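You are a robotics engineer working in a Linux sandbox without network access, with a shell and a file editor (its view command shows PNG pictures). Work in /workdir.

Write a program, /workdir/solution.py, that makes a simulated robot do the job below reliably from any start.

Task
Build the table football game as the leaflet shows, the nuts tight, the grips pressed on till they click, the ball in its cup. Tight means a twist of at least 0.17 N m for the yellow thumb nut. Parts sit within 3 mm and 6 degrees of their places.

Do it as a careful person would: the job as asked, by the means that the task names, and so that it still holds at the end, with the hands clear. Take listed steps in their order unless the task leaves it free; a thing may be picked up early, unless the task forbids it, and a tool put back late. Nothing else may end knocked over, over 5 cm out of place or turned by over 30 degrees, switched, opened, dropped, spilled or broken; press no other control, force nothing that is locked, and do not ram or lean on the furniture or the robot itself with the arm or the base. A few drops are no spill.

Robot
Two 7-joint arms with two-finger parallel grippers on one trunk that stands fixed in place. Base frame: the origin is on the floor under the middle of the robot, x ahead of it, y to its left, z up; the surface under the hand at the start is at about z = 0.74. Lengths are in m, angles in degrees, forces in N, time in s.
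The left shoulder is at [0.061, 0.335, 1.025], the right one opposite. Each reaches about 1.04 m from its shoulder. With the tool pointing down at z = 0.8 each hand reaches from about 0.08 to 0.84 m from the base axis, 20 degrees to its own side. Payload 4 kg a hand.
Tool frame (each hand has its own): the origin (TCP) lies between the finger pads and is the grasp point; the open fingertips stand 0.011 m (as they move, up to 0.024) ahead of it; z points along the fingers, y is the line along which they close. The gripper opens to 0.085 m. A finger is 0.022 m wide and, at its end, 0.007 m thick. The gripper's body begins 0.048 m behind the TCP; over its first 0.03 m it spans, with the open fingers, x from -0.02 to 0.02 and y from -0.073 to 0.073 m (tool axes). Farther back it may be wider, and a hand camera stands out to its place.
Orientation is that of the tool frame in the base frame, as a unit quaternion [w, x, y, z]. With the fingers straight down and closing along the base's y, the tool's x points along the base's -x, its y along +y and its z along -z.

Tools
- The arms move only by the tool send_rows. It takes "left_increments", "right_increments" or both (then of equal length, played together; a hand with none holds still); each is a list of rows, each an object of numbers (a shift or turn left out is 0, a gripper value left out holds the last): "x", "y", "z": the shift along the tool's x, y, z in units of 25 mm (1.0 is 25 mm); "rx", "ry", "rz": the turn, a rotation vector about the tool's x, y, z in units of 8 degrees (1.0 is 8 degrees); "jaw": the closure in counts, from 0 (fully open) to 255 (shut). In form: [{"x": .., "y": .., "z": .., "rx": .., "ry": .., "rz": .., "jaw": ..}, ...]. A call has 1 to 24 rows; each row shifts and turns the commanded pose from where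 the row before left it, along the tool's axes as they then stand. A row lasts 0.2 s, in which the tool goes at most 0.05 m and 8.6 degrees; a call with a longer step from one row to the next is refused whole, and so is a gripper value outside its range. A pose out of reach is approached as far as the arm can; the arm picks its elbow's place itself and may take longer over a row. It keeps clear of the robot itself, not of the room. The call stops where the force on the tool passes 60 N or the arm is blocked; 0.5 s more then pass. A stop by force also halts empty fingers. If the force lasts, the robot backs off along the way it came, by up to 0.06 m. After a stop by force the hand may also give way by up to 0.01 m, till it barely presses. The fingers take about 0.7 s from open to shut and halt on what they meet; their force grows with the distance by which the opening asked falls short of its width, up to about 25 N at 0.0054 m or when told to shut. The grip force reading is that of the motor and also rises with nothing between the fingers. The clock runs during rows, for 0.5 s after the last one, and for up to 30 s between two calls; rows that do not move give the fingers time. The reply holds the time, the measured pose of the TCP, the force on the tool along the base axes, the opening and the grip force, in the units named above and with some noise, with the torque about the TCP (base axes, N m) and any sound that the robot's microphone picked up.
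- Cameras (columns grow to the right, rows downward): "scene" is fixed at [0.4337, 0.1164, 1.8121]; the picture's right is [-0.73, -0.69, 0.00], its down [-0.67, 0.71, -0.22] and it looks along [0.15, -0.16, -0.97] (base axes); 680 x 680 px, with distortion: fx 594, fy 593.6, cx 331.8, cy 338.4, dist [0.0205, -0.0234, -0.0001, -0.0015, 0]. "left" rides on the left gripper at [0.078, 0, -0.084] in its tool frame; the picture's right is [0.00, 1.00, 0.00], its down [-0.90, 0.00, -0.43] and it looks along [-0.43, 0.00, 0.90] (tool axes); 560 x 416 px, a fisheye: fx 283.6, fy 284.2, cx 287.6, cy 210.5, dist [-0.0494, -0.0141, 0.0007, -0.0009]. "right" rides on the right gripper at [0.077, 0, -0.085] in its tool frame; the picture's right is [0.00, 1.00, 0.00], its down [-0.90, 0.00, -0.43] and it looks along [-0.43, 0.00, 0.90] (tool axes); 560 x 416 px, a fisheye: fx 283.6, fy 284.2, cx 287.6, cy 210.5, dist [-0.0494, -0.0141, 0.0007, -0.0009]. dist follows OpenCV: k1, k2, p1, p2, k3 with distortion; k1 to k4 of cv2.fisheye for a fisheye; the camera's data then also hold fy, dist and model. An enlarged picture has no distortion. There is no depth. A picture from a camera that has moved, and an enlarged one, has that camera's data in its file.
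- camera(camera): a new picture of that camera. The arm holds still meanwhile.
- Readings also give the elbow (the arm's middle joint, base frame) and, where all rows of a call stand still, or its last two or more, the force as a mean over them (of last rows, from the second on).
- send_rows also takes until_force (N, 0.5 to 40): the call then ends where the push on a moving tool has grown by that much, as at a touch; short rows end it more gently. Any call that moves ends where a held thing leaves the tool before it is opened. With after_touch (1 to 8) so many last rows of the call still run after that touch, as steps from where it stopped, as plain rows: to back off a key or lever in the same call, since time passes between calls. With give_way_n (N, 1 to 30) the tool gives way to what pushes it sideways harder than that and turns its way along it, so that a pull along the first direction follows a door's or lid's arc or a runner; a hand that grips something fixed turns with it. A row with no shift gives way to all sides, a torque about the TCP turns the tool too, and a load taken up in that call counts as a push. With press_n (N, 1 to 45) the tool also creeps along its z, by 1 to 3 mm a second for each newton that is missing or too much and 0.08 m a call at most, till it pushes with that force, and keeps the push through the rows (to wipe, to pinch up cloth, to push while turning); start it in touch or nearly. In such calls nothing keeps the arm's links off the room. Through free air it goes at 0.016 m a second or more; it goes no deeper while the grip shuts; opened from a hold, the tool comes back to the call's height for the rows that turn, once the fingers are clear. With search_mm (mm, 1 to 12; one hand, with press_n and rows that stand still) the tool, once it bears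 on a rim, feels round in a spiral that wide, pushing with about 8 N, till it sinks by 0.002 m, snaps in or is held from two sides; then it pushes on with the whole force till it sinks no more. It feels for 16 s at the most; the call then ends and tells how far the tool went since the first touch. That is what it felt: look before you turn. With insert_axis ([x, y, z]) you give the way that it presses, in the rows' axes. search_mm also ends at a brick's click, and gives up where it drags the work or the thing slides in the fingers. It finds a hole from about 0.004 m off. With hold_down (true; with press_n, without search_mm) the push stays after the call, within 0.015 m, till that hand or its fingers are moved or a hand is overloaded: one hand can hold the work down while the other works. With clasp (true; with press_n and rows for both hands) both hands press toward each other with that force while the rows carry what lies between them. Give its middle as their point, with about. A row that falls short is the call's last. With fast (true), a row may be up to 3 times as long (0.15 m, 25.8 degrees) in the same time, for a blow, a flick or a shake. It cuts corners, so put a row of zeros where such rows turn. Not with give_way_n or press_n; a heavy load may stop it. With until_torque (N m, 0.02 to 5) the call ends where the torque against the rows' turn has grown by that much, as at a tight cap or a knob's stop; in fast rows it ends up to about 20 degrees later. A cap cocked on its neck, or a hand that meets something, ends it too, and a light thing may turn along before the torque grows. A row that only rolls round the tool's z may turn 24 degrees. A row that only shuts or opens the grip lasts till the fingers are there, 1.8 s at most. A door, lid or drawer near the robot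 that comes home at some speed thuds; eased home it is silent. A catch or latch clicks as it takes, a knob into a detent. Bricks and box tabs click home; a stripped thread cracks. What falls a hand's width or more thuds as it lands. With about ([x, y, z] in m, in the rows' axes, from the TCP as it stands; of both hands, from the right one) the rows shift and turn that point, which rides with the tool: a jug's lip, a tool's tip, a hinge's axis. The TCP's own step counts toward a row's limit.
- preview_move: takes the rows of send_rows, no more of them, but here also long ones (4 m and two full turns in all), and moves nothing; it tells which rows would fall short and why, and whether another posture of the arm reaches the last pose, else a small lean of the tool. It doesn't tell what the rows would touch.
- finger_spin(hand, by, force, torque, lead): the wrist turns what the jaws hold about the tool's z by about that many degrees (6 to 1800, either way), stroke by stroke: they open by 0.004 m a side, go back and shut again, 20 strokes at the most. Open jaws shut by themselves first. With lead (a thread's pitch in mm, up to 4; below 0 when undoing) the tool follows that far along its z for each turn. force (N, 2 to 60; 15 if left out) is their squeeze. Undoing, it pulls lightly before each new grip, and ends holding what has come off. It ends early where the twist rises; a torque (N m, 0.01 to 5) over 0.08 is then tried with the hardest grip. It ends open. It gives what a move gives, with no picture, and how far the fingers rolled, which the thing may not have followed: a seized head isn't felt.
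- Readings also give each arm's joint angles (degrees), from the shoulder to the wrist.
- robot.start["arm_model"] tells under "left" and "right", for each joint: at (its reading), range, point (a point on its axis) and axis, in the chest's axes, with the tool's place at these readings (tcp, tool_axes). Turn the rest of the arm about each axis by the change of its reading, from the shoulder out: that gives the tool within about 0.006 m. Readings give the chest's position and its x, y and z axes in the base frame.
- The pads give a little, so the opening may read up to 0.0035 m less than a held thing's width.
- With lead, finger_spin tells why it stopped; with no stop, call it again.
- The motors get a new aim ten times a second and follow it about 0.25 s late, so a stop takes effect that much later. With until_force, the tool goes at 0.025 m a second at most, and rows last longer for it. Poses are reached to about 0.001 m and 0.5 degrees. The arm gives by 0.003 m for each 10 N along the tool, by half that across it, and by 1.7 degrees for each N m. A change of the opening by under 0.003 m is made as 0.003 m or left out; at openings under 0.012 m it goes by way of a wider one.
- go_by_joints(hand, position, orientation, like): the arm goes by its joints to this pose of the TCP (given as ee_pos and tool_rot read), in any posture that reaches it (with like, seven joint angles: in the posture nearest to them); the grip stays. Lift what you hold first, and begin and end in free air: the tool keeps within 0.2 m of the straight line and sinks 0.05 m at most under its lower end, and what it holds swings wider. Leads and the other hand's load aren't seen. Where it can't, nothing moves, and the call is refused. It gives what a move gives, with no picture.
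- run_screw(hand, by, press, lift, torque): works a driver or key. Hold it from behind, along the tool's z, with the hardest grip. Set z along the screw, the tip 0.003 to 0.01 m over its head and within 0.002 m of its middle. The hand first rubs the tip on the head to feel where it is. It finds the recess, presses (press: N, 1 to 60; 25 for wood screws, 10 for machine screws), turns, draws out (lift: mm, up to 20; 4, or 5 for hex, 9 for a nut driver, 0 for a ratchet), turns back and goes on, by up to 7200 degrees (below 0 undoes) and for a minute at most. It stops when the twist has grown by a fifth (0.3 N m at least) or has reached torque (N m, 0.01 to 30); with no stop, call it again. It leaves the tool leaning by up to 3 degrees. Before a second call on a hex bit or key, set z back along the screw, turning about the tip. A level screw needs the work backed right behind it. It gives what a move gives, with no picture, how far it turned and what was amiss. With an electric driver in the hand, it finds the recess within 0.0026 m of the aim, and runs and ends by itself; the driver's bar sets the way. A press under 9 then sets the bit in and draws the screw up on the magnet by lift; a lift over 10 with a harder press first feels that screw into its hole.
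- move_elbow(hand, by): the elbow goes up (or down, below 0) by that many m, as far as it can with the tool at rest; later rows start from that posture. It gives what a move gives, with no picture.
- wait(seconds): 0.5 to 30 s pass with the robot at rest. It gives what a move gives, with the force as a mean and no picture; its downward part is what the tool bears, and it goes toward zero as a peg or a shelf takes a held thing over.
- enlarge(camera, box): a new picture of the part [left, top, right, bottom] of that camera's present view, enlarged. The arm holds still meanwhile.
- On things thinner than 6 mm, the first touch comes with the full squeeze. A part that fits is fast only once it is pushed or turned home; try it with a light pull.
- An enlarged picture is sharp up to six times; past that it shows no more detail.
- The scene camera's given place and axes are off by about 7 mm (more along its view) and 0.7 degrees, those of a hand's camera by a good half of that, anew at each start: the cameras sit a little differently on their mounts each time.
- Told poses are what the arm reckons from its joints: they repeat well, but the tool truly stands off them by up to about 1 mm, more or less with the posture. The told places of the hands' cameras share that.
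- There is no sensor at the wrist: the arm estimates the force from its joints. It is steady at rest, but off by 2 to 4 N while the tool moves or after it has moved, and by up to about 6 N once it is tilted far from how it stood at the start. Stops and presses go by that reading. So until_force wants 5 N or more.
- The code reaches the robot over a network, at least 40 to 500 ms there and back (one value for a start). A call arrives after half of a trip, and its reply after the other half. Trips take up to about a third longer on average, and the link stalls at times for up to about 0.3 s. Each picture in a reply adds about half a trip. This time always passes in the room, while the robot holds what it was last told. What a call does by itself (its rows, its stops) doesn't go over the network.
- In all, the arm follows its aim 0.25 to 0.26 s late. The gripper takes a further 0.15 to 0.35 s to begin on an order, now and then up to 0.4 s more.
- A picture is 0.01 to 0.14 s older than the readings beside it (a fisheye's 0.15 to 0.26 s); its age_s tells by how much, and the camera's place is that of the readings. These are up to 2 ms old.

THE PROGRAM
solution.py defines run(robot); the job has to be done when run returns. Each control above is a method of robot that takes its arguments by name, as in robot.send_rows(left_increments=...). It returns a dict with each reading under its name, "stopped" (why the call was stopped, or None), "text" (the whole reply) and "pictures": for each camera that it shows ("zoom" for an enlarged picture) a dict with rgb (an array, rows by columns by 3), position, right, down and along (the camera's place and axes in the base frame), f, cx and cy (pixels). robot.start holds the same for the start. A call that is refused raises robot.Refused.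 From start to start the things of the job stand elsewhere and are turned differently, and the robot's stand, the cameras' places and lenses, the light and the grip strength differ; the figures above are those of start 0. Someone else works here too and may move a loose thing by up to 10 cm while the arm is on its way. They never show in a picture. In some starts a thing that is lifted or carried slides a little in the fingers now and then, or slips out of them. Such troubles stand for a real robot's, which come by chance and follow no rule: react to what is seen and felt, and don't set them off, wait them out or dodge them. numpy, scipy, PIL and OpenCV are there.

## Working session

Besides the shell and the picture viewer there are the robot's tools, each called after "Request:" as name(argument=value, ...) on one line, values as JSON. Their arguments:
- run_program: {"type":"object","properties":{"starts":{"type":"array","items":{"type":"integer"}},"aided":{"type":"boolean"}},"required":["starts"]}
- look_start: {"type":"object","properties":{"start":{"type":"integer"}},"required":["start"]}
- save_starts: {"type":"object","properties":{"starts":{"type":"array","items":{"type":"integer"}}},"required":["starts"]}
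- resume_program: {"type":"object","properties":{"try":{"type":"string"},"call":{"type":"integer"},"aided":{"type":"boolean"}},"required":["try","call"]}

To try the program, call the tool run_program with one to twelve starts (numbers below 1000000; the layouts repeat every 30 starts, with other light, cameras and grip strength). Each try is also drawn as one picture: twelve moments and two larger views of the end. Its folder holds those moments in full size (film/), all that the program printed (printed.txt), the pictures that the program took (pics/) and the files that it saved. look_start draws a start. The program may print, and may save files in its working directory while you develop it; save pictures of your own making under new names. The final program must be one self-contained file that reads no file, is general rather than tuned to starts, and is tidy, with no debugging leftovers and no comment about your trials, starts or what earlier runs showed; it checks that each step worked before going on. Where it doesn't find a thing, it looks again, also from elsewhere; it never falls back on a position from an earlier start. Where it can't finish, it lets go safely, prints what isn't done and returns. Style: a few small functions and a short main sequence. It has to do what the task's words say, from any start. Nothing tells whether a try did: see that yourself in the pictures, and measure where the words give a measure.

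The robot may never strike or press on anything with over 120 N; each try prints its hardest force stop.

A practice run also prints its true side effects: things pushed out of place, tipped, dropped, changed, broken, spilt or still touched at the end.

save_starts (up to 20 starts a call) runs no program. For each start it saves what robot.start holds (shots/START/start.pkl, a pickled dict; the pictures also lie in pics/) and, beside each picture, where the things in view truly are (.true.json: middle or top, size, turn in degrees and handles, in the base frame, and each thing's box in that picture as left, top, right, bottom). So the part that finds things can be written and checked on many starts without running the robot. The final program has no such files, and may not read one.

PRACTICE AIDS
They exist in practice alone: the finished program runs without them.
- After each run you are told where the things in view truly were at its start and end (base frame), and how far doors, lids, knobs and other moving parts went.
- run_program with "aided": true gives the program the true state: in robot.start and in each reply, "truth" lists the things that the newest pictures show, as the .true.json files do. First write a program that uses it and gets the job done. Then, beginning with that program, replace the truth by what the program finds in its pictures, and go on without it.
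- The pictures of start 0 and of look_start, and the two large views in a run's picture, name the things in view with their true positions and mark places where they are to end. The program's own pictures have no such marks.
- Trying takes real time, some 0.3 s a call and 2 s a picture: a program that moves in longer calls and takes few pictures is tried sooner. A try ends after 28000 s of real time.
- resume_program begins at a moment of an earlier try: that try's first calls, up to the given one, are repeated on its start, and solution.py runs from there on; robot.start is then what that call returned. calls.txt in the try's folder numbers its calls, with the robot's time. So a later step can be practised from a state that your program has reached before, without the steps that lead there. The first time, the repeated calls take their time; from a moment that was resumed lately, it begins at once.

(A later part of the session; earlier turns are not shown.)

Request:
run_program(starts=[66,69,76,78,80,64], aided=true)

```text
start 66: the program ran to its end; ended at 2484 s after 858 calls; force stops 0; side effects: tf grip2 is still touched; picture: runs/021_start66/film.png
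truly, at the start (base frame, m): football cabinet middle [0.741, 0.033, 0.784], turned -94.0 degrees; red defence rod middle [0.713, 0.334, 0.783], turned -90.0 degrees; blue attack rod middle [0.736, 0.294, 0.783], turned 90.0 degrees; red attack rod middle [0.713, 0.426, 0.783], turned -90.0 degrees; blue defence rod middle [0.736, 0.386, 0.783], turned 90.0 degrees; red goal middle [0.651, -0.214, 0.766], turned 101.0 degrees; red score bar middle [0.567, -0.205, 0.757], turned -4.0 degrees; top rail middle [0.503, 0.027, 0.746], turned -92.0 degrees; blue goal middle [0.669, -0.463, 0.766], turned -161.0 degrees; blue score bar middle [0.544, -0.442, 0.757], turned 52.0 degrees; top rail middle [0.595, 0.107, 0.746], turned -88.0 degrees; small ball middle [0.623, 0.36, 0.795], turned -90.0 degrees; red rod grip middle [0.764, -0.314, 0.749], turned -89.0 degrees; blue rod grip middle [0.76, -0.237, 0.749], turned 57.0 degrees; red rod grip middle [0.688, -0.295, 0.749], turned -77.0 degrees; blue rod grip middle [0.588, -0.322, 0.749], turned 109.0 degrees
truly, at the end (base frame, m): football cabinet middle [0.533, -0.057, 0.784], turned -90.0 degrees; red defence rod middle [0.541, 0.043, 0.786], turned -90.0 degrees; blue attack rod middle [0.56, -0.024, 0.786], turned 90.0 degrees; red attack rod middle [0.535, -0.09, 0.786], turned -90.0 degrees; blue defence rod middle [0.56, -0.155, 0.786], turned 90.0 degrees; red goal middle [0.548, 0.101, 0.778], turned 90.0 degrees; red score bar middle [0.513, -0.543, 0.757], turned 176.0 degrees; top rail middle [0.461, -0.055, 0.81], turned -90.0 degrees; blue goal middle [0.547, -0.214, 0.778], turned -90.0 degrees; blue score bar middle [0.544, -0.442, 0.757], turned 52.0 degrees; top rail middle [0.634, -0.056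, 0.81], turned -90.0 degrees; small ball middle [0.623, 0.36, 0.795], turned -90.0 degrees; red rod grip middle [0.409, -0.09, 0.798], turned -90.0 degrees; blue rod grip middle [0.76, -0.237, 0.749], turned 57.0 degrees; red rod grip middle [0.366, 0.04, 0.866], turned -91.0 degrees; blue rod grip middle [0.588, -0.322, 0.749], turned 109.0 degrees
blue goal: the blue goal slipped out of the fingers
blue goal: the blue goal has slid in the fingers
thumb nut: the thumb nut slipped out of the fingers
red grip: the red grip doesn't click
red grip: the red grip doesn't click
red grip: the red grip doesn't click

start 69: the program ran to its end; ended at 1265 s after 476 calls; force stops 0; side effects: tf rod1 is still touched; picture: runs/021_start69/film.png
truly, at the start (base frame, m): football cabinet middle [0.718, 0.027, 0.784], turned 83.0 degrees; red defence rod middle [0.664, 0.284, 0.783], turned -90.0 degrees; blue attack rod middle [0.686, 0.244, 0.783], turned 90.0 degrees; red attack rod middle [0.664, 0.376, 0.783], turned -90.0 degrees; blue defence rod middle [0.686, 0.336, 0.783], turned 90.0 degrees; red goal middle [0.568, -0.246, 0.766], turned 99.0 degrees; red score bar middle [0.477, -0.231, 0.757], turned -22.0 degrees; top rail middle [0.452, 0.021, 0.746], turned 88.0 degrees; blue goal middle [0.772, -0.241, 0.766], turned 163.0 degrees; blue score bar middle [0.505, -0.492, 0.757], turned 99.0 degrees; top rail middle [0.508, -0.001, 0.746], turned -89.0 degrees; small ball middle [0.573, 0.31, 0.795], turned -90.0 degrees; red rod grip middle [0.716, -0.347, 0.749], turned -97.0 degrees; blue rod grip middle [0.664, -0.247, 0.749], turned 83.0 degrees; red rod grip middle [0.629, -0.34, 0.749], turned -64.0 degrees; blue rod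 grip middle [0.477, -0.327, 0.749], turned 72.0 degrees
truly, at the end (base frame, m): football cabinet middle [0.529, -0.055, 0.784], turned 89.0 degrees; red defence rod middle [0.523, -0.153, 0.786], turned 89.0 degrees; blue attack rod middle [0.501, -0.087, 0.786], turned -91.0 degrees; red attack rod middle [0.664, 0.376, 0.783], turned -90.0 degrees; blue defence rod middle [0.686, 0.336, 0.783], turned 90.0 degrees; red goal middle [0.511, -0.212, 0.778], turned -91.0 degrees; red score bar middle [0.632, -0.441, 0.757], turned -22.0 degrees; top rail middle [0.467, 0.358, 0.746], turned 87.0 degrees; blue goal middle [0.517, 0.103, 0.778], turned 89.0 degrees; blue score bar middle [0.505, -0.492, 0.757], turned 99.0 degrees; top rail middle [0.631, 0.528, 0.746], turned 45.0 degrees; small ball middle [0.573, 0.31, 0.795], turned -90.0 degrees; red rod grip middle [0.716, -0.347, 0.749], turned -97.0 degrees; blue rod grip middle [0.687, -0.284, 0.749], turned 83.0 degrees; red rod grip middle [0.629, -0.34, 0.749], turned -64.0 degrees; blue rod grip middle [0.477, -0.327, 0.749], turned 72.0 degrees
blue attack rod: the blue attack rod sits askew
blue attack rod: the blue attack rod sits askew
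blue attack rod: the blue attack rod sits askew
blue attack rod: the blue attack rod sits askew
blue attack rod: the blue attack rod sits askew
blue attack rod: the blue attack rod sits askew

start 76: the program ran to its end; ended at 922 s after 443 calls; force stops 0; side effects: none; picture: runs/021_start76/film.png
truly, at the start (base frame, m): football cabinet middle [0.78, 0.023, 0.784], turned -85.0 degrees; red defence rod middle [0.713, 0.334, 0.783], turned -90.0 degrees; blue attack rod middle [0.736, 0.294, 0.783], turned 90.0 degrees; red attack rod middle [0.713, 0.426, 0.783], turned -90.0 degrees; blue defence rod middle [0.736, 0.386, 0.783], turned 90.0 degrees; red goal middle [0.703, -0.445, 0.766], turned -114.0 degrees; red score bar middle [0.543, -0.194, 0.757], turned 2.0 degrees; top rail middle [0.533, 0.066, 0.746], turned -90.0 degrees; blue goal middle [0.863, -0.25, 0.766], turned 129.0 degrees; blue score bar middle [0.593, -0.196, 0.757], turned 16.0 degrees; top rail middle [0.585, 0.101, 0.746], turned -86.0 degrees; small ball middle [0.623, 0.36, 0.795], turned -90.0 degrees; red rod grip middle [0.764, -0.214, 0.749], turned -90.0 degrees; blue rod grip middle [0.706, -0.321, 0.749], turned 57.0 degrees; red rod grip middle [0.597, -0.288, 0.749], turned -91.0 degrees; blue rod grip middle [0.514, -0.314, 0.749], turned 95.0 degrees
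truly, at the end (base frame, m): football cabinet middle [0.526, -0.065, 0.784], turned -90.0 degrees; red defence rod middle [0.531, 0.033, 0.786], turned -90.0 degrees; blue attack rod middle [0.553, -0.033, 0.786], turned 90.0 degrees; red attack rod middle [0.529, -0.098, 0.786], turned -90.0 degrees; blue defence rod middle [0.551, -0.164, 0.786], turned 90.0 degrees; red goal middle [0.542, 0.092, 0.778], turned 89.0 degrees; red score bar middle [0.586, -0.398, 0.757], turned -133.0 degrees; top rail middle [0.516, 0.358, 0.746], turned -91.0 degrees; blue goal middle [0.54, -0.222, 0.778], turned -91.0 degrees; blue score bar middle [0.541, -0.526, 0.757], turned -164.0 degrees; top rail middle [0.655, 0.568, 0.746], turned 4.0 degrees; small ball middle [0.623, 0.36, 0.795], turned -90.0 degrees; red rod grip middle [0.675, -0.565, 0.749], turned -90.0 degrees; blue rod grip middle [0.706, -0.321, 0.749], turned 57.0 degrees; red rod grip middle [0.597, -0.288, 0.749], turned -91.0 degrees; blue rod grip middle [0.514, -0.314, 0.749], turned 95.0 degrees
top rail: the top rail sits askew
top rail: no way is found to move the top rail
top rail: no way is found to move the top rail
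top rail: no way is found to move the top rail
top rail: no way is found to move the top rail
top rail: no way is found to move the top rail

start 78: the program ran to its end; ended at 2833 s after 1078 calls; force stops 0; side effects: tf grip1 is still touched; picture: runs/021_start78/film.png
truly, at the start (base frame, m): football cabinet middle [0.706, 0.074, 0.784], turned -180.0 degrees; red defence rod middle [0.663, 0.334, 0.783], turned -90.0 degrees; blue attack rod middle [0.686, 0.294, 0.783], turned 90.0 degrees; red attack rod middle [0.663, 0.426, 0.783], turned -90.0 degrees; blue defence rod middle [0.686, 0.386, 0.783], turned 90.0 degrees; red goal middle [0.837, -0.235, 0.766], turned 1.0 degrees; red score bar middle [0.61, -0.185, 0.757], turned -31.0 degrees; top rail middle [0.486, 0.051, 0.746], turned -84.0 degrees; blue goal middle [0.671, -0.473, 0.766], turned 138.0 degrees; blue score bar middle [0.49, -0.186, 0.757], turned 7.0 degrees; top rail middle [0.437, 0.034, 0.746], turned 90.0 degrees; small ball middle [0.573, 0.36, 0.795], turned -90.0 degrees; red rod grip middle [0.726, -0.272, 0.749], turned -85.0 degrees; blue rod grip middle [0.638, -0.329, 0.749], turned 127.0 degrees; red rod grip middle [0.566, -0.317, 0.749], turned -66.0 degrees; blue rod grip middle [0.464, -0.302, 0.749], turned 93.0 degrees
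truly, at the end (base frame, m): football cabinet middle [0.501, -0.064, 0.784], turned -94.0 degrees; red defence rod middle [0.511, 0.032, 0.786], turned -94.0 degrees; blue attack rod middle [0.53, -0.034, 0.786], turned 86.0 degrees; red attack rod middle [0.501, -0.098, 0.786], turned -94.0 degrees; blue defence rod middle [0.509, -0.165, 0.786], turned 87.0 degrees; red goal middle [0.526, 0.092, 0.778], turned 86.0 degrees; red score bar middle [0.555, -0.419, 0.757], turned -31.0 degrees; top rail middle [0.601, -0.071, 0.81], turned -94.0 degrees; blue goal middle [0.506, -0.223, 0.778], turned -94.0 degrees; blue score bar middle [0.469, -0.422, 0.757], turned 7.0 degrees; top rail middle [0.431, -0.06, 0.81], turned 86.0 degrees; small ball middle [0.573, 0.36, 0.795], turned -90.0 degrees; red rod grip middle [0.375, -0.089, 0.798], turned -94.0 degrees; blue rod grip middle [0.689, -0.17, 0.866], turned 86.0 degrees; red rod grip middle [0.385, 0.042, 0.798], turned -94.0 degrees; blue rod grip middle [0.464, -0.302, 0.749], turned 93.0 degrees
blue grip: the blue grip doesn't click
blue grip: the blue grip doesn't click
blue grip: the blue grip doesn't click
blue grip: the blue grip doesn't click
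blue grip: the blue grip doesn't click
blue grip: the blue grip doesn't click

start 80: the program ran to its end; ended at 2651 s after 947 calls; force stops 0; side effects: tf grip0 is still touched; picture: runs/021_start80/film.png
truly, at the start (base frame, m): football cabinet middle [0.731, 0.182, 0.784], turned -91.0 degrees; red defence rod middle [0.664, 0.434, 0.783], turned -90.0 degrees; blue attack rod middle [0.686, 0.394, 0.783], turned 90.0 degrees; red attack rod middle [0.664, 0.526, 0.783], turned -90.0 degrees; blue defence rod middle [0.686, 0.486, 0.783], turned 90.0 degrees; red goal middle [0.828, -0.082, 0.766], turned -153.0 degrees; red score bar middle [0.45, -0.076, 0.757], turned 2.0 degrees; top rail middle [0.467, 0.181, 0.746], turned -95.0 degrees; blue goal middle [0.77, -0.292, 0.766], turned 82.0 degrees; blue score bar middle [0.62, -0.117, 0.757], turned 55.0 degrees; top rail middle [0.558, 0.098, 0.746], turned -80.0 degrees; small ball middle [0.573, 0.46, 0.795], turned -90.0 degrees; red rod grip middle [0.804, -0.197, 0.749], turned -83.0 degrees; blue rod grip middle [0.649, -0.198, 0.749], turned 60.0 degrees; red rod grip middle [0.652, -0.259, 0.749], turned -108.0 degrees; blue rod grip middle [0.55, -0.243, 0.749], turned 91.0 degrees
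truly, at the end (base frame, m): football cabinet middle [0.498, -0.055, 0.784], turned -90.0 degrees; red defence rod middle [0.504, 0.045, 0.786], turned -90.0 degrees; blue attack rod middle [0.525, -0.021, 0.786], turned 90.0 degrees; red attack rod middle [0.5, -0.087, 0.786], turned -90.0 degrees; blue defence rod middle [0.526, -0.153, 0.786], turned 90.0 degrees; red goal middle [0.511, 0.103, 0.778], turned 90.0 degrees; red score bar middle [0.529, -0.365, 0.757], turned 2.0 degrees; top rail middle [0.427, -0.055, 0.81], turned -90.0 degrees; blue goal middle [0.513, -0.212, 0.778], turned -90.0 degrees; blue score bar middle [0.626, -0.359, 0.757], turned 55.0 degrees; top rail middle [0.598, -0.054, 0.81], turned -89.0 degrees; small ball middle [0.573, 0.46, 0.795], turned -90.0 degrees; red rod grip middle [0.33, 0.041, 0.866], turned -90.0 degrees; blue rod grip middle [0.717, -0.389, 0.749], turned 150.0 degrees; red rod grip middle [0.374, -0.088, 0.798], turned -90.0 degrees; blue rod grip middle [0.468, -0.427, 0.749], turned -179.0 degrees
red defence rod: the red defence rod isn't seen to sit right
red defence rod: the red defence rod sits askew
top rail: the top rail slipped out of the fingers
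red grip: the red grip doesn't click
red grip: the red grip doesn't click
red grip: the red grip doesn't click

start 64: the program ran to its end; ended at 2764 s after 982 calls; force stops 0; side effects: tf grip1 is still touched; picture: runs/021_start64/film.png
truly, at the start (base frame, m): football cabinet middle [0.658, 0.185, 0.784], turned -89.0 degrees; red defence rod middle [0.663, 0.434, 0.783], turned -90.0 degrees; blue attack rod middle [0.686, 0.394, 0.783], turned 90.0 degrees; red attack rod middle [0.663, 0.526, 0.783], turned -90.0 degrees; blue defence rod middle [0.686, 0.486, 0.783], turned 90.0 degrees; red goal middle [0.814, -0.206, 0.766], turned -88.0 degrees; red score bar middle [0.481, -0.282, 0.757], turned -74.0 degrees; top rail middle [0.458, 0.177, 0.746], turned 91.0 degrees; blue goal middle [0.644, -0.399, 0.766], turned 15.0 degrees; blue score bar middle [0.632, -0.11, 0.757], turned 30.0 degrees; top rail middle [0.502, 0.188, 0.746], turned -93.0 degrees; small ball middle [0.573, 0.46, 0.795], turned -90.0 degrees; red rod grip middle [0.764, -0.072, 0.749], turned -99.0 degrees; blue rod grip middle [0.661, -0.204, 0.749], turned 113.0 degrees; red rod grip middle [0.588, -0.214, 0.749], turned -76.0 degrees; blue rod grip middle [0.514, -0.195, 0.749], turned 65.0 degrees
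truly, at the end (base frame, m): football cabinet middle [0.495, -0.056, 0.784], turned -91.0 degrees; red defence rod middle [0.499, 0.043, 0.786], turned -91.0 degrees; blue attack rod middle [0.523, -0.023, 0.786], turned 89.0 degrees; red attack rod middle [0.497, -0.088, 0.786], turned -91.0 degrees; blue defence rod middle [0.512, -0.155, 0.786], turned 89.0 degrees; red goal middle [0.512, 0.102, 0.778], turned 90.0 degrees; red score bar middle [0.511, -0.352, 0.757], turned -74.0 degrees; top rail middle [0.425, -0.056, 0.81], turned -91.0 degrees; blue goal middle [0.508, -0.213, 0.778], turned -91.0 degrees; blue score bar middle [0.719, -0.295, 0.757], turned -150.0 degrees; top rail middle [0.596, -0.057, 0.81], turned -91.0 degrees; small ball middle [0.573, 0.46, 0.795], turned -90.0 degrees; red rod grip middle [0.371, -0.086, 0.798], turned -91.0 degrees; blue rod grip middle [0.688, -0.148, 0.866], turned 90.0 degrees; red rod grip middle [0.372, 0.044, 0.798], turned -91.0 degrees; blue rod grip middle [0.471, -0.312, 0.749], turned 110.0 degrees
blue defence rod: the blue defence rod isn't seen to sit right
top rail: no way to the top rail (the hand fell short)
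top rail: the fingers missed the top rail
blue grip: the blue grip doesn't click
blue grip: the blue grip doesn't click
blue grip: the blue grip doesn't click
```

```bash
cd /workdir/runs; for s in 66 78 80 64; do echo "== $s"; awk '/route (red|blue) grip/{f=1} f' 021_start$s/log.txt | grep -E " (route|hold|out by|back|TROUBLE|cabinet|SOUND) " | cut -c1-170 | awk '/TROUBLE/{print;exit} {print}' | tail -17; done
```

```text
== 66
#627 t1999 SOUND heard: snap
#641 t2022 cabinet 0.8445 [547.7 -57.6 739.4 y-90.3] [ 0.29 -0.62 -0.03] -0.1245
#641 t2022 route red grip right 0.1601 18.5 [684.3 -296.7 767.4 y13.0] [406.3 40.7 816.1 y-0.3] True
#651 t2039 hold red grip 0.8522 0.9999 [ 0.37 -0.42 -0.53] [ 0.   -0.3  -0.06] TRUE [ 0.38 -0.71 -0.69] {'yaw': -77.0, 'tilt': 90}
#655 t2046 hold red grip 0.9973 0.9999 [ 0.29  0.03 -0.67] [-0.01  0.25 -0.01] TRUE [ 0.22 -0.56  0.28] {'yaw': -90.0, 'tilt': 90}
#655 t2046 cabinet 0.8325 [548.5 -57.3 739.5 y-90.2] [-0.38  0.83  0.07] 0.1349
#658 t2052 back 0.8341 [691.9 45.7 810.7 y-0.2 s25.0]
#664 t2066 out by [18.58  0.29 -0.3 ]
#671 t2079 hold red grip 0.9974 1 [ 0.3   0.04 -0.68] [-0.    0.27 -0.01] TRUE [-0.51 -1.26 -0.48] {'yaw': -91.0, 'tilt': 90}
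#671 t2079 cabinet 0.8598 [548.7 -57.6 739.5 y-90.3] [ 0.36  0.17 -0.  ] -0.07355
#674 t2085 back 0.8341 [692.2 45.1 810.7 y-0.3 s25.0]
#680 t2099 out by [18.94 -0.24 -1.49]
#688 t2114 hold red grip 0.9966 0.9999 [ 0.29  0.05 -0.69] [-0.    0.29  0.  ] TRUE [-0.07 -1.02 -0.26] {'yaw': -90.0, 'tilt': 90}
#688 t2114 cabinet 0.7992 [548.6 -57.1 739.6 y-90.3] [-0.47 -0.07  0.1 ] 0.03452
#691 t2120 back 0.8341 [692.1 45.7 810.8 y-0.3 s25.0]
#697 t2135 out by [17.85  0.28  1.42]
#701 t2146 TROUBLE the red grip doesn't click
== 78
#608 t1834 SOUND heard: snap
#622 t1856 cabinet 0.6714 [515.7 -65.0 739.7 y-94.0 s0.1] [-0.64  0.02  0.05] 0.1334
#622 t1856 route blue grip right 0.5174 18.5 [640.8 -325.8 767.4 y36.9] [650.6 -172.2 816.3 y-4.0 s0.1] True
#632 t1872 hold blue grip 0.7509 0.9811 [ 0.39 -0.44  0.02] [ 0.01 -1.02  0.1 ] TRUE [ 1.57 -1.38  0.37] {'yaw': 126.0, 'tilt': 90}
#635 t1876 hold blue grip 0.8496 0.8594 [0.03 0.05 0.01] [-0.01 -0.11  0.07] TRUE [ 1.05  0.15 -0.34] {'yaw': 86.0, 'tilt': 89}
#635 t1876 cabinet 0.8689 [513.7 -59.9 739.8 y-93.4 s0.1] [-4.93 -2.31  0.01] 0.5574
#638 t1882 back 0.8346 [365.5 -142.8 811.0 y-3.4 s25.0]
#644 t1896 out by [15.21  0.66  0.02]
#652 t1911 hold blue grip 0.8795 0.8727 [ 0.05  0.07 -0.08] [-0.01 -0.07  0.05] TRUE [ 0.91 -0.42  0.4 ] {'yaw': 86.0, 'tilt': 90}
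#652 t1911 cabinet 0.8983 [512.4 -59.1 739.8 y-93.8 s0.1] [-0.75 -1.34  0.01] -0.36
#655 t1917 back 0.8344 [363.7 -141.0 811.1 y-3.8 s25.0]
#661 t1932 out by [16.    0.4   2.04]
#668 t1945 hold blue grip 0.9117 0.9161 [ 0.04  0.05 -0.11] [-0.01  0.    0.06] TRUE [ 0.61 -0.23 -0.54] {'yaw': 86.0, 'tilt': 89}
#668 t1945 cabinet 0.8548 [512.1 -59.5 739.8 y-94.2 s0.1] [ 0.43 -0.27  0.  ] -0.3752
#671 t1951 back 0.8342 [362.9 -140.5 811.1 y-4.2 s25.0]
#678 t1968 out by [16.74  0.2  -0.77]
#682 t1979 TROUBLE the blue grip doesn't click
== 80
#273 t620 hold red goal 0.9482 0.9407 [-0.   -0.04  0.02] [-0.03  0.15  0.  ] TRUE [-0.2   0.68 -0.53] {'yaw': 91.0, 'tilt': 1}
#273 t620 cabinet 0.8942 [513.5 -55.0 740.4 y-89.3] [-0.06  1.14  0.5 ] -0.02537
#282 t639 cabinet 0.8875 [512.9 -55.2 740.1 y-89.3] [ 0.19 -0.54 -0.33] 0.04531
#285 t644 cabinet 0.8423 [512.3 -55.1 740.0 y-89.3] [-0.06 -0.62 -0.03] -0.02546
#285 t644 route blue goal right 0.6331 61 [772.3 -280.8 788.6 y-98.6] [514.4 -224.6 800.6 y90.7] True
#295 t662 hold blue goal 0.7328 0.9533 [-1.12  0.05  0.86] [ 0.03  0.49 -0.04] TRUE [-2.06 -1.85  0.02] {'yaw': 82.0, 'tilt': 0}
#299 t670 hold blue goal 0.9346 0.9365 [-0.07  0.02  0.05] [ 0.03 -0.06 -0.04] TRUE [ 1.63  0.49 -0.39] {'yaw': -89.0, 'tilt': 0}
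#299 t670 cabinet 0.8279 [511.8 -55.2 740.2 y-89.3] [ 0.12 -0.49  0.2 ] -0.02817
#307 t686 cabinet 0.8649 [511.8 -55.2 740.2 y-89.3] [-0.02 -0.04 -0.01] 0.02928
#313 t698 cabinet 0.8735 [512.8 -53.5 740.0 y-89.5] [-1.7   0.99 -0.19] -0.1777
#313 t698 route red defence rod left 0.8102 6 [675.1 434.3 812.7 y-0.1] [511.9 44.0 815.8 y0.5] True
#323 t715 hold red defence rod 0.5139 0.5182 [-0.18  0.16 -0.06] [-0.    0.11  0.01] TRUE [-0.59  2.38 -1.38] {'yaw': -90.0, 'tilt': 90}
#327 t721 hold red defence rod 0.3788 0.4605 [-0.27  0.14 -0.02] [-0.    0.07  0.01] TRUE [-0.93  1.69 -0.68] {'yaw': -89.0, 'tilt': 90}
#327 t721 cabinet 0.833 [512.5 -53.7 740.1 y-89.5] [ 0.18 -0.25  0.06] -0.01729
#332 t729 hold red defence rod 0.3602 0.3319 [-0.59  0.06 -0.05] [-0.   -0.91  0.01] TRUE [-0.92  2.1  -1.44] {'yaw': -89.0, 'tilt': 90}
#335 t733 cabinet 0.8615 [512.6 -53.6 740.0 y-89.4] [-0.09  0.04 -0.14] 0.07116
#336 t733 TROUBLE the red defence rod isn't seen to sit right
== 64
#355 t779 hold blue attack rod 0.6086 0.6132 [ 0.61  0.07 -0.02] [-0.01  0.72 -0.  ] TRUE [ 1.83 -0.38 -0.83] {'yaw': 90.0, 'tilt': 90}
#358 t783 cabinet 0.9316 [512.8 -55.6 739.9 y-90.0 s0.1] [-0.02  0.02 -0.16] 0.03134
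#361 t786 cabinet 0.8831 [512.8 -55.5 740.0 y-90.0 s0.1] [-0.03 -0.01  0.13] -0.002233
#361 t786 route red attack rod left 0.7204 6 [650.5 526.3 812.7 y0.0] [488.8 -88.1 815.7 y0.0 s0.1] True
#371 t804 hold red attack rod 0.5451 0.6778 [ 1.04  0.14 -0.07] [-0.01 -1.34  0.01] TRUE [-0.31 -1.02 -0.72] {'yaw': -90.0, 'tilt': 90}
#375 t813 hold red attack rod 0.6328 0.6499 [-0.09  0.09 -0.03] [-0.    1.07 -0.01] TRUE [-0.48 -0.19 -0.45] {'yaw': -90.0, 'tilt': 91}
#375 t813 cabinet 0.8973 [512.8 -55.5 739.9 y-90.0 s0.1] [ 0.01  0.01 -0.11] 0.002176
#380 t821 hold red attack rod 0.5959 0.6158 [ 0.07  0.12 -0.02] [-0.   0.7  0. ] TRUE [-0.63 -0.53 -0.84] {'yaw': -90.0, 'tilt': 90}
#383 t825 cabinet 0.8414 [512.7 -55.3 739.9 y-90.0 s0.1] [-0.25 -0.04  0.05] -0.003689
#386 t828 cabinet 0.8838 [512.7 -55.4 739.9 y-90.0 s0.1] [0.12 0.01 0.  ] -0.015
#386 t828 route blue defence rod left 0.3218 6 [674.5 486.4 812.7 y0.0] [512.8 -153.0 815.6 y-0.0 s0.1] True
#396 t846 hold blue defence rod 0.7104 0.8591 [ 0.88  0.2  -0.05] [-0.01 -0.19  0.02] TRUE [ 2.15 -0.58 -0.83] {'yaw': 90.0, 'tilt': 90}
#400 t855 hold blue defence rod 0.5981 0.6089 [1.56 0.03 0.18] [ 0.   -1.05 -0.04] TRUE [ 1.25 -2.52 -0.25] {'yaw': 90.0, 'tilt': 90}
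#400 t855 cabinet 0.7972 [512.9 -55.6 740.2 y-90.0 s0.1] [0.21 0.17 0.27] 0.01292
#405 t863 hold blue defence rod 0.5338 0.564 [ 1.56 -0.02  0.13] [ 0.   -1.1  -0.03] TRUE [ 0.9  -2.41 -0.73] {'yaw': 90.0, 'tilt': 90}
#408 t866 cabinet 0.7706 [512.9 -55.2 740.3 y-90.0 s0.1] [-0.48 -0.04  0.1 ] -0.01644
#409 t866 TROUBLE the blue defence rod isn't seen to sit right
```

```bash
cd /workdir; wc -l dev/*.py; ls runs | tail -20
```

```text
[ctx3] grip slides on freely, force only in last 1.5mm, snap between 9 and 25 N; arms soft (0.55 mm/N) -> push both hands by position. search_mm tilts tool 9deg: avoid for grips. nut total roll ~2170deg. full run ~20 min real. log/show calls must stay on own lines (stripped mechanically).
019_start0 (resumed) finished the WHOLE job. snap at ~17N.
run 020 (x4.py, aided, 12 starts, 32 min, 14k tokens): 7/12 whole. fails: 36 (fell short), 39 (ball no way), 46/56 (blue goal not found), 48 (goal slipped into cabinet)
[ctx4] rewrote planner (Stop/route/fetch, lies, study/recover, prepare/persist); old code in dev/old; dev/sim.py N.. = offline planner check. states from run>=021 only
   214 dev/a_base.py
   184 dev/b_vision.py
   218 dev/c_models.py
    24 dev/d1.py
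     8 dev/d10.py
     9 dev/d11.py
    59 dev/d2.py
    35 dev/d3.py
    23 dev/d4.py
    25 dev/d5.py
    13 dev/d6.py
     5 dev/d7.py
    26 dev/d8.py
    15 dev/d9.py
   104 dev/d_find.py
    91 dev/dbg.py
    72 dev/dims.py
    13 dev/e1.py
    48 dev/e2.py
    29 dev/e3.py
    13 dev/e4.py
   398 dev/e_shop.py
   345 dev/f_steps.py
    52 dev/lib0.py
    15 dev/mont.py
    33 dev/rect.py
    52 dev/sim.py
    21 dev/st.py
    18 dev/t0.py
    18 dev/t1.py
     9 dev/t2.py
    11 dev/v.py
    10 dev/w.py
    11 dev/x1.py
     6 dev/x2.py
     8 dev/x3.py
     8 dev/x4.py
  2243 total
018_start0
019_start0
020_start31
020_start33
020_start36
020_start38
020_start39
020_start41
020_start46
020_start47
020_start48
020_start51
020_start53
020_start56
021_start64
021_start66
021_start69
021_start76
021_start78
021_start80
```

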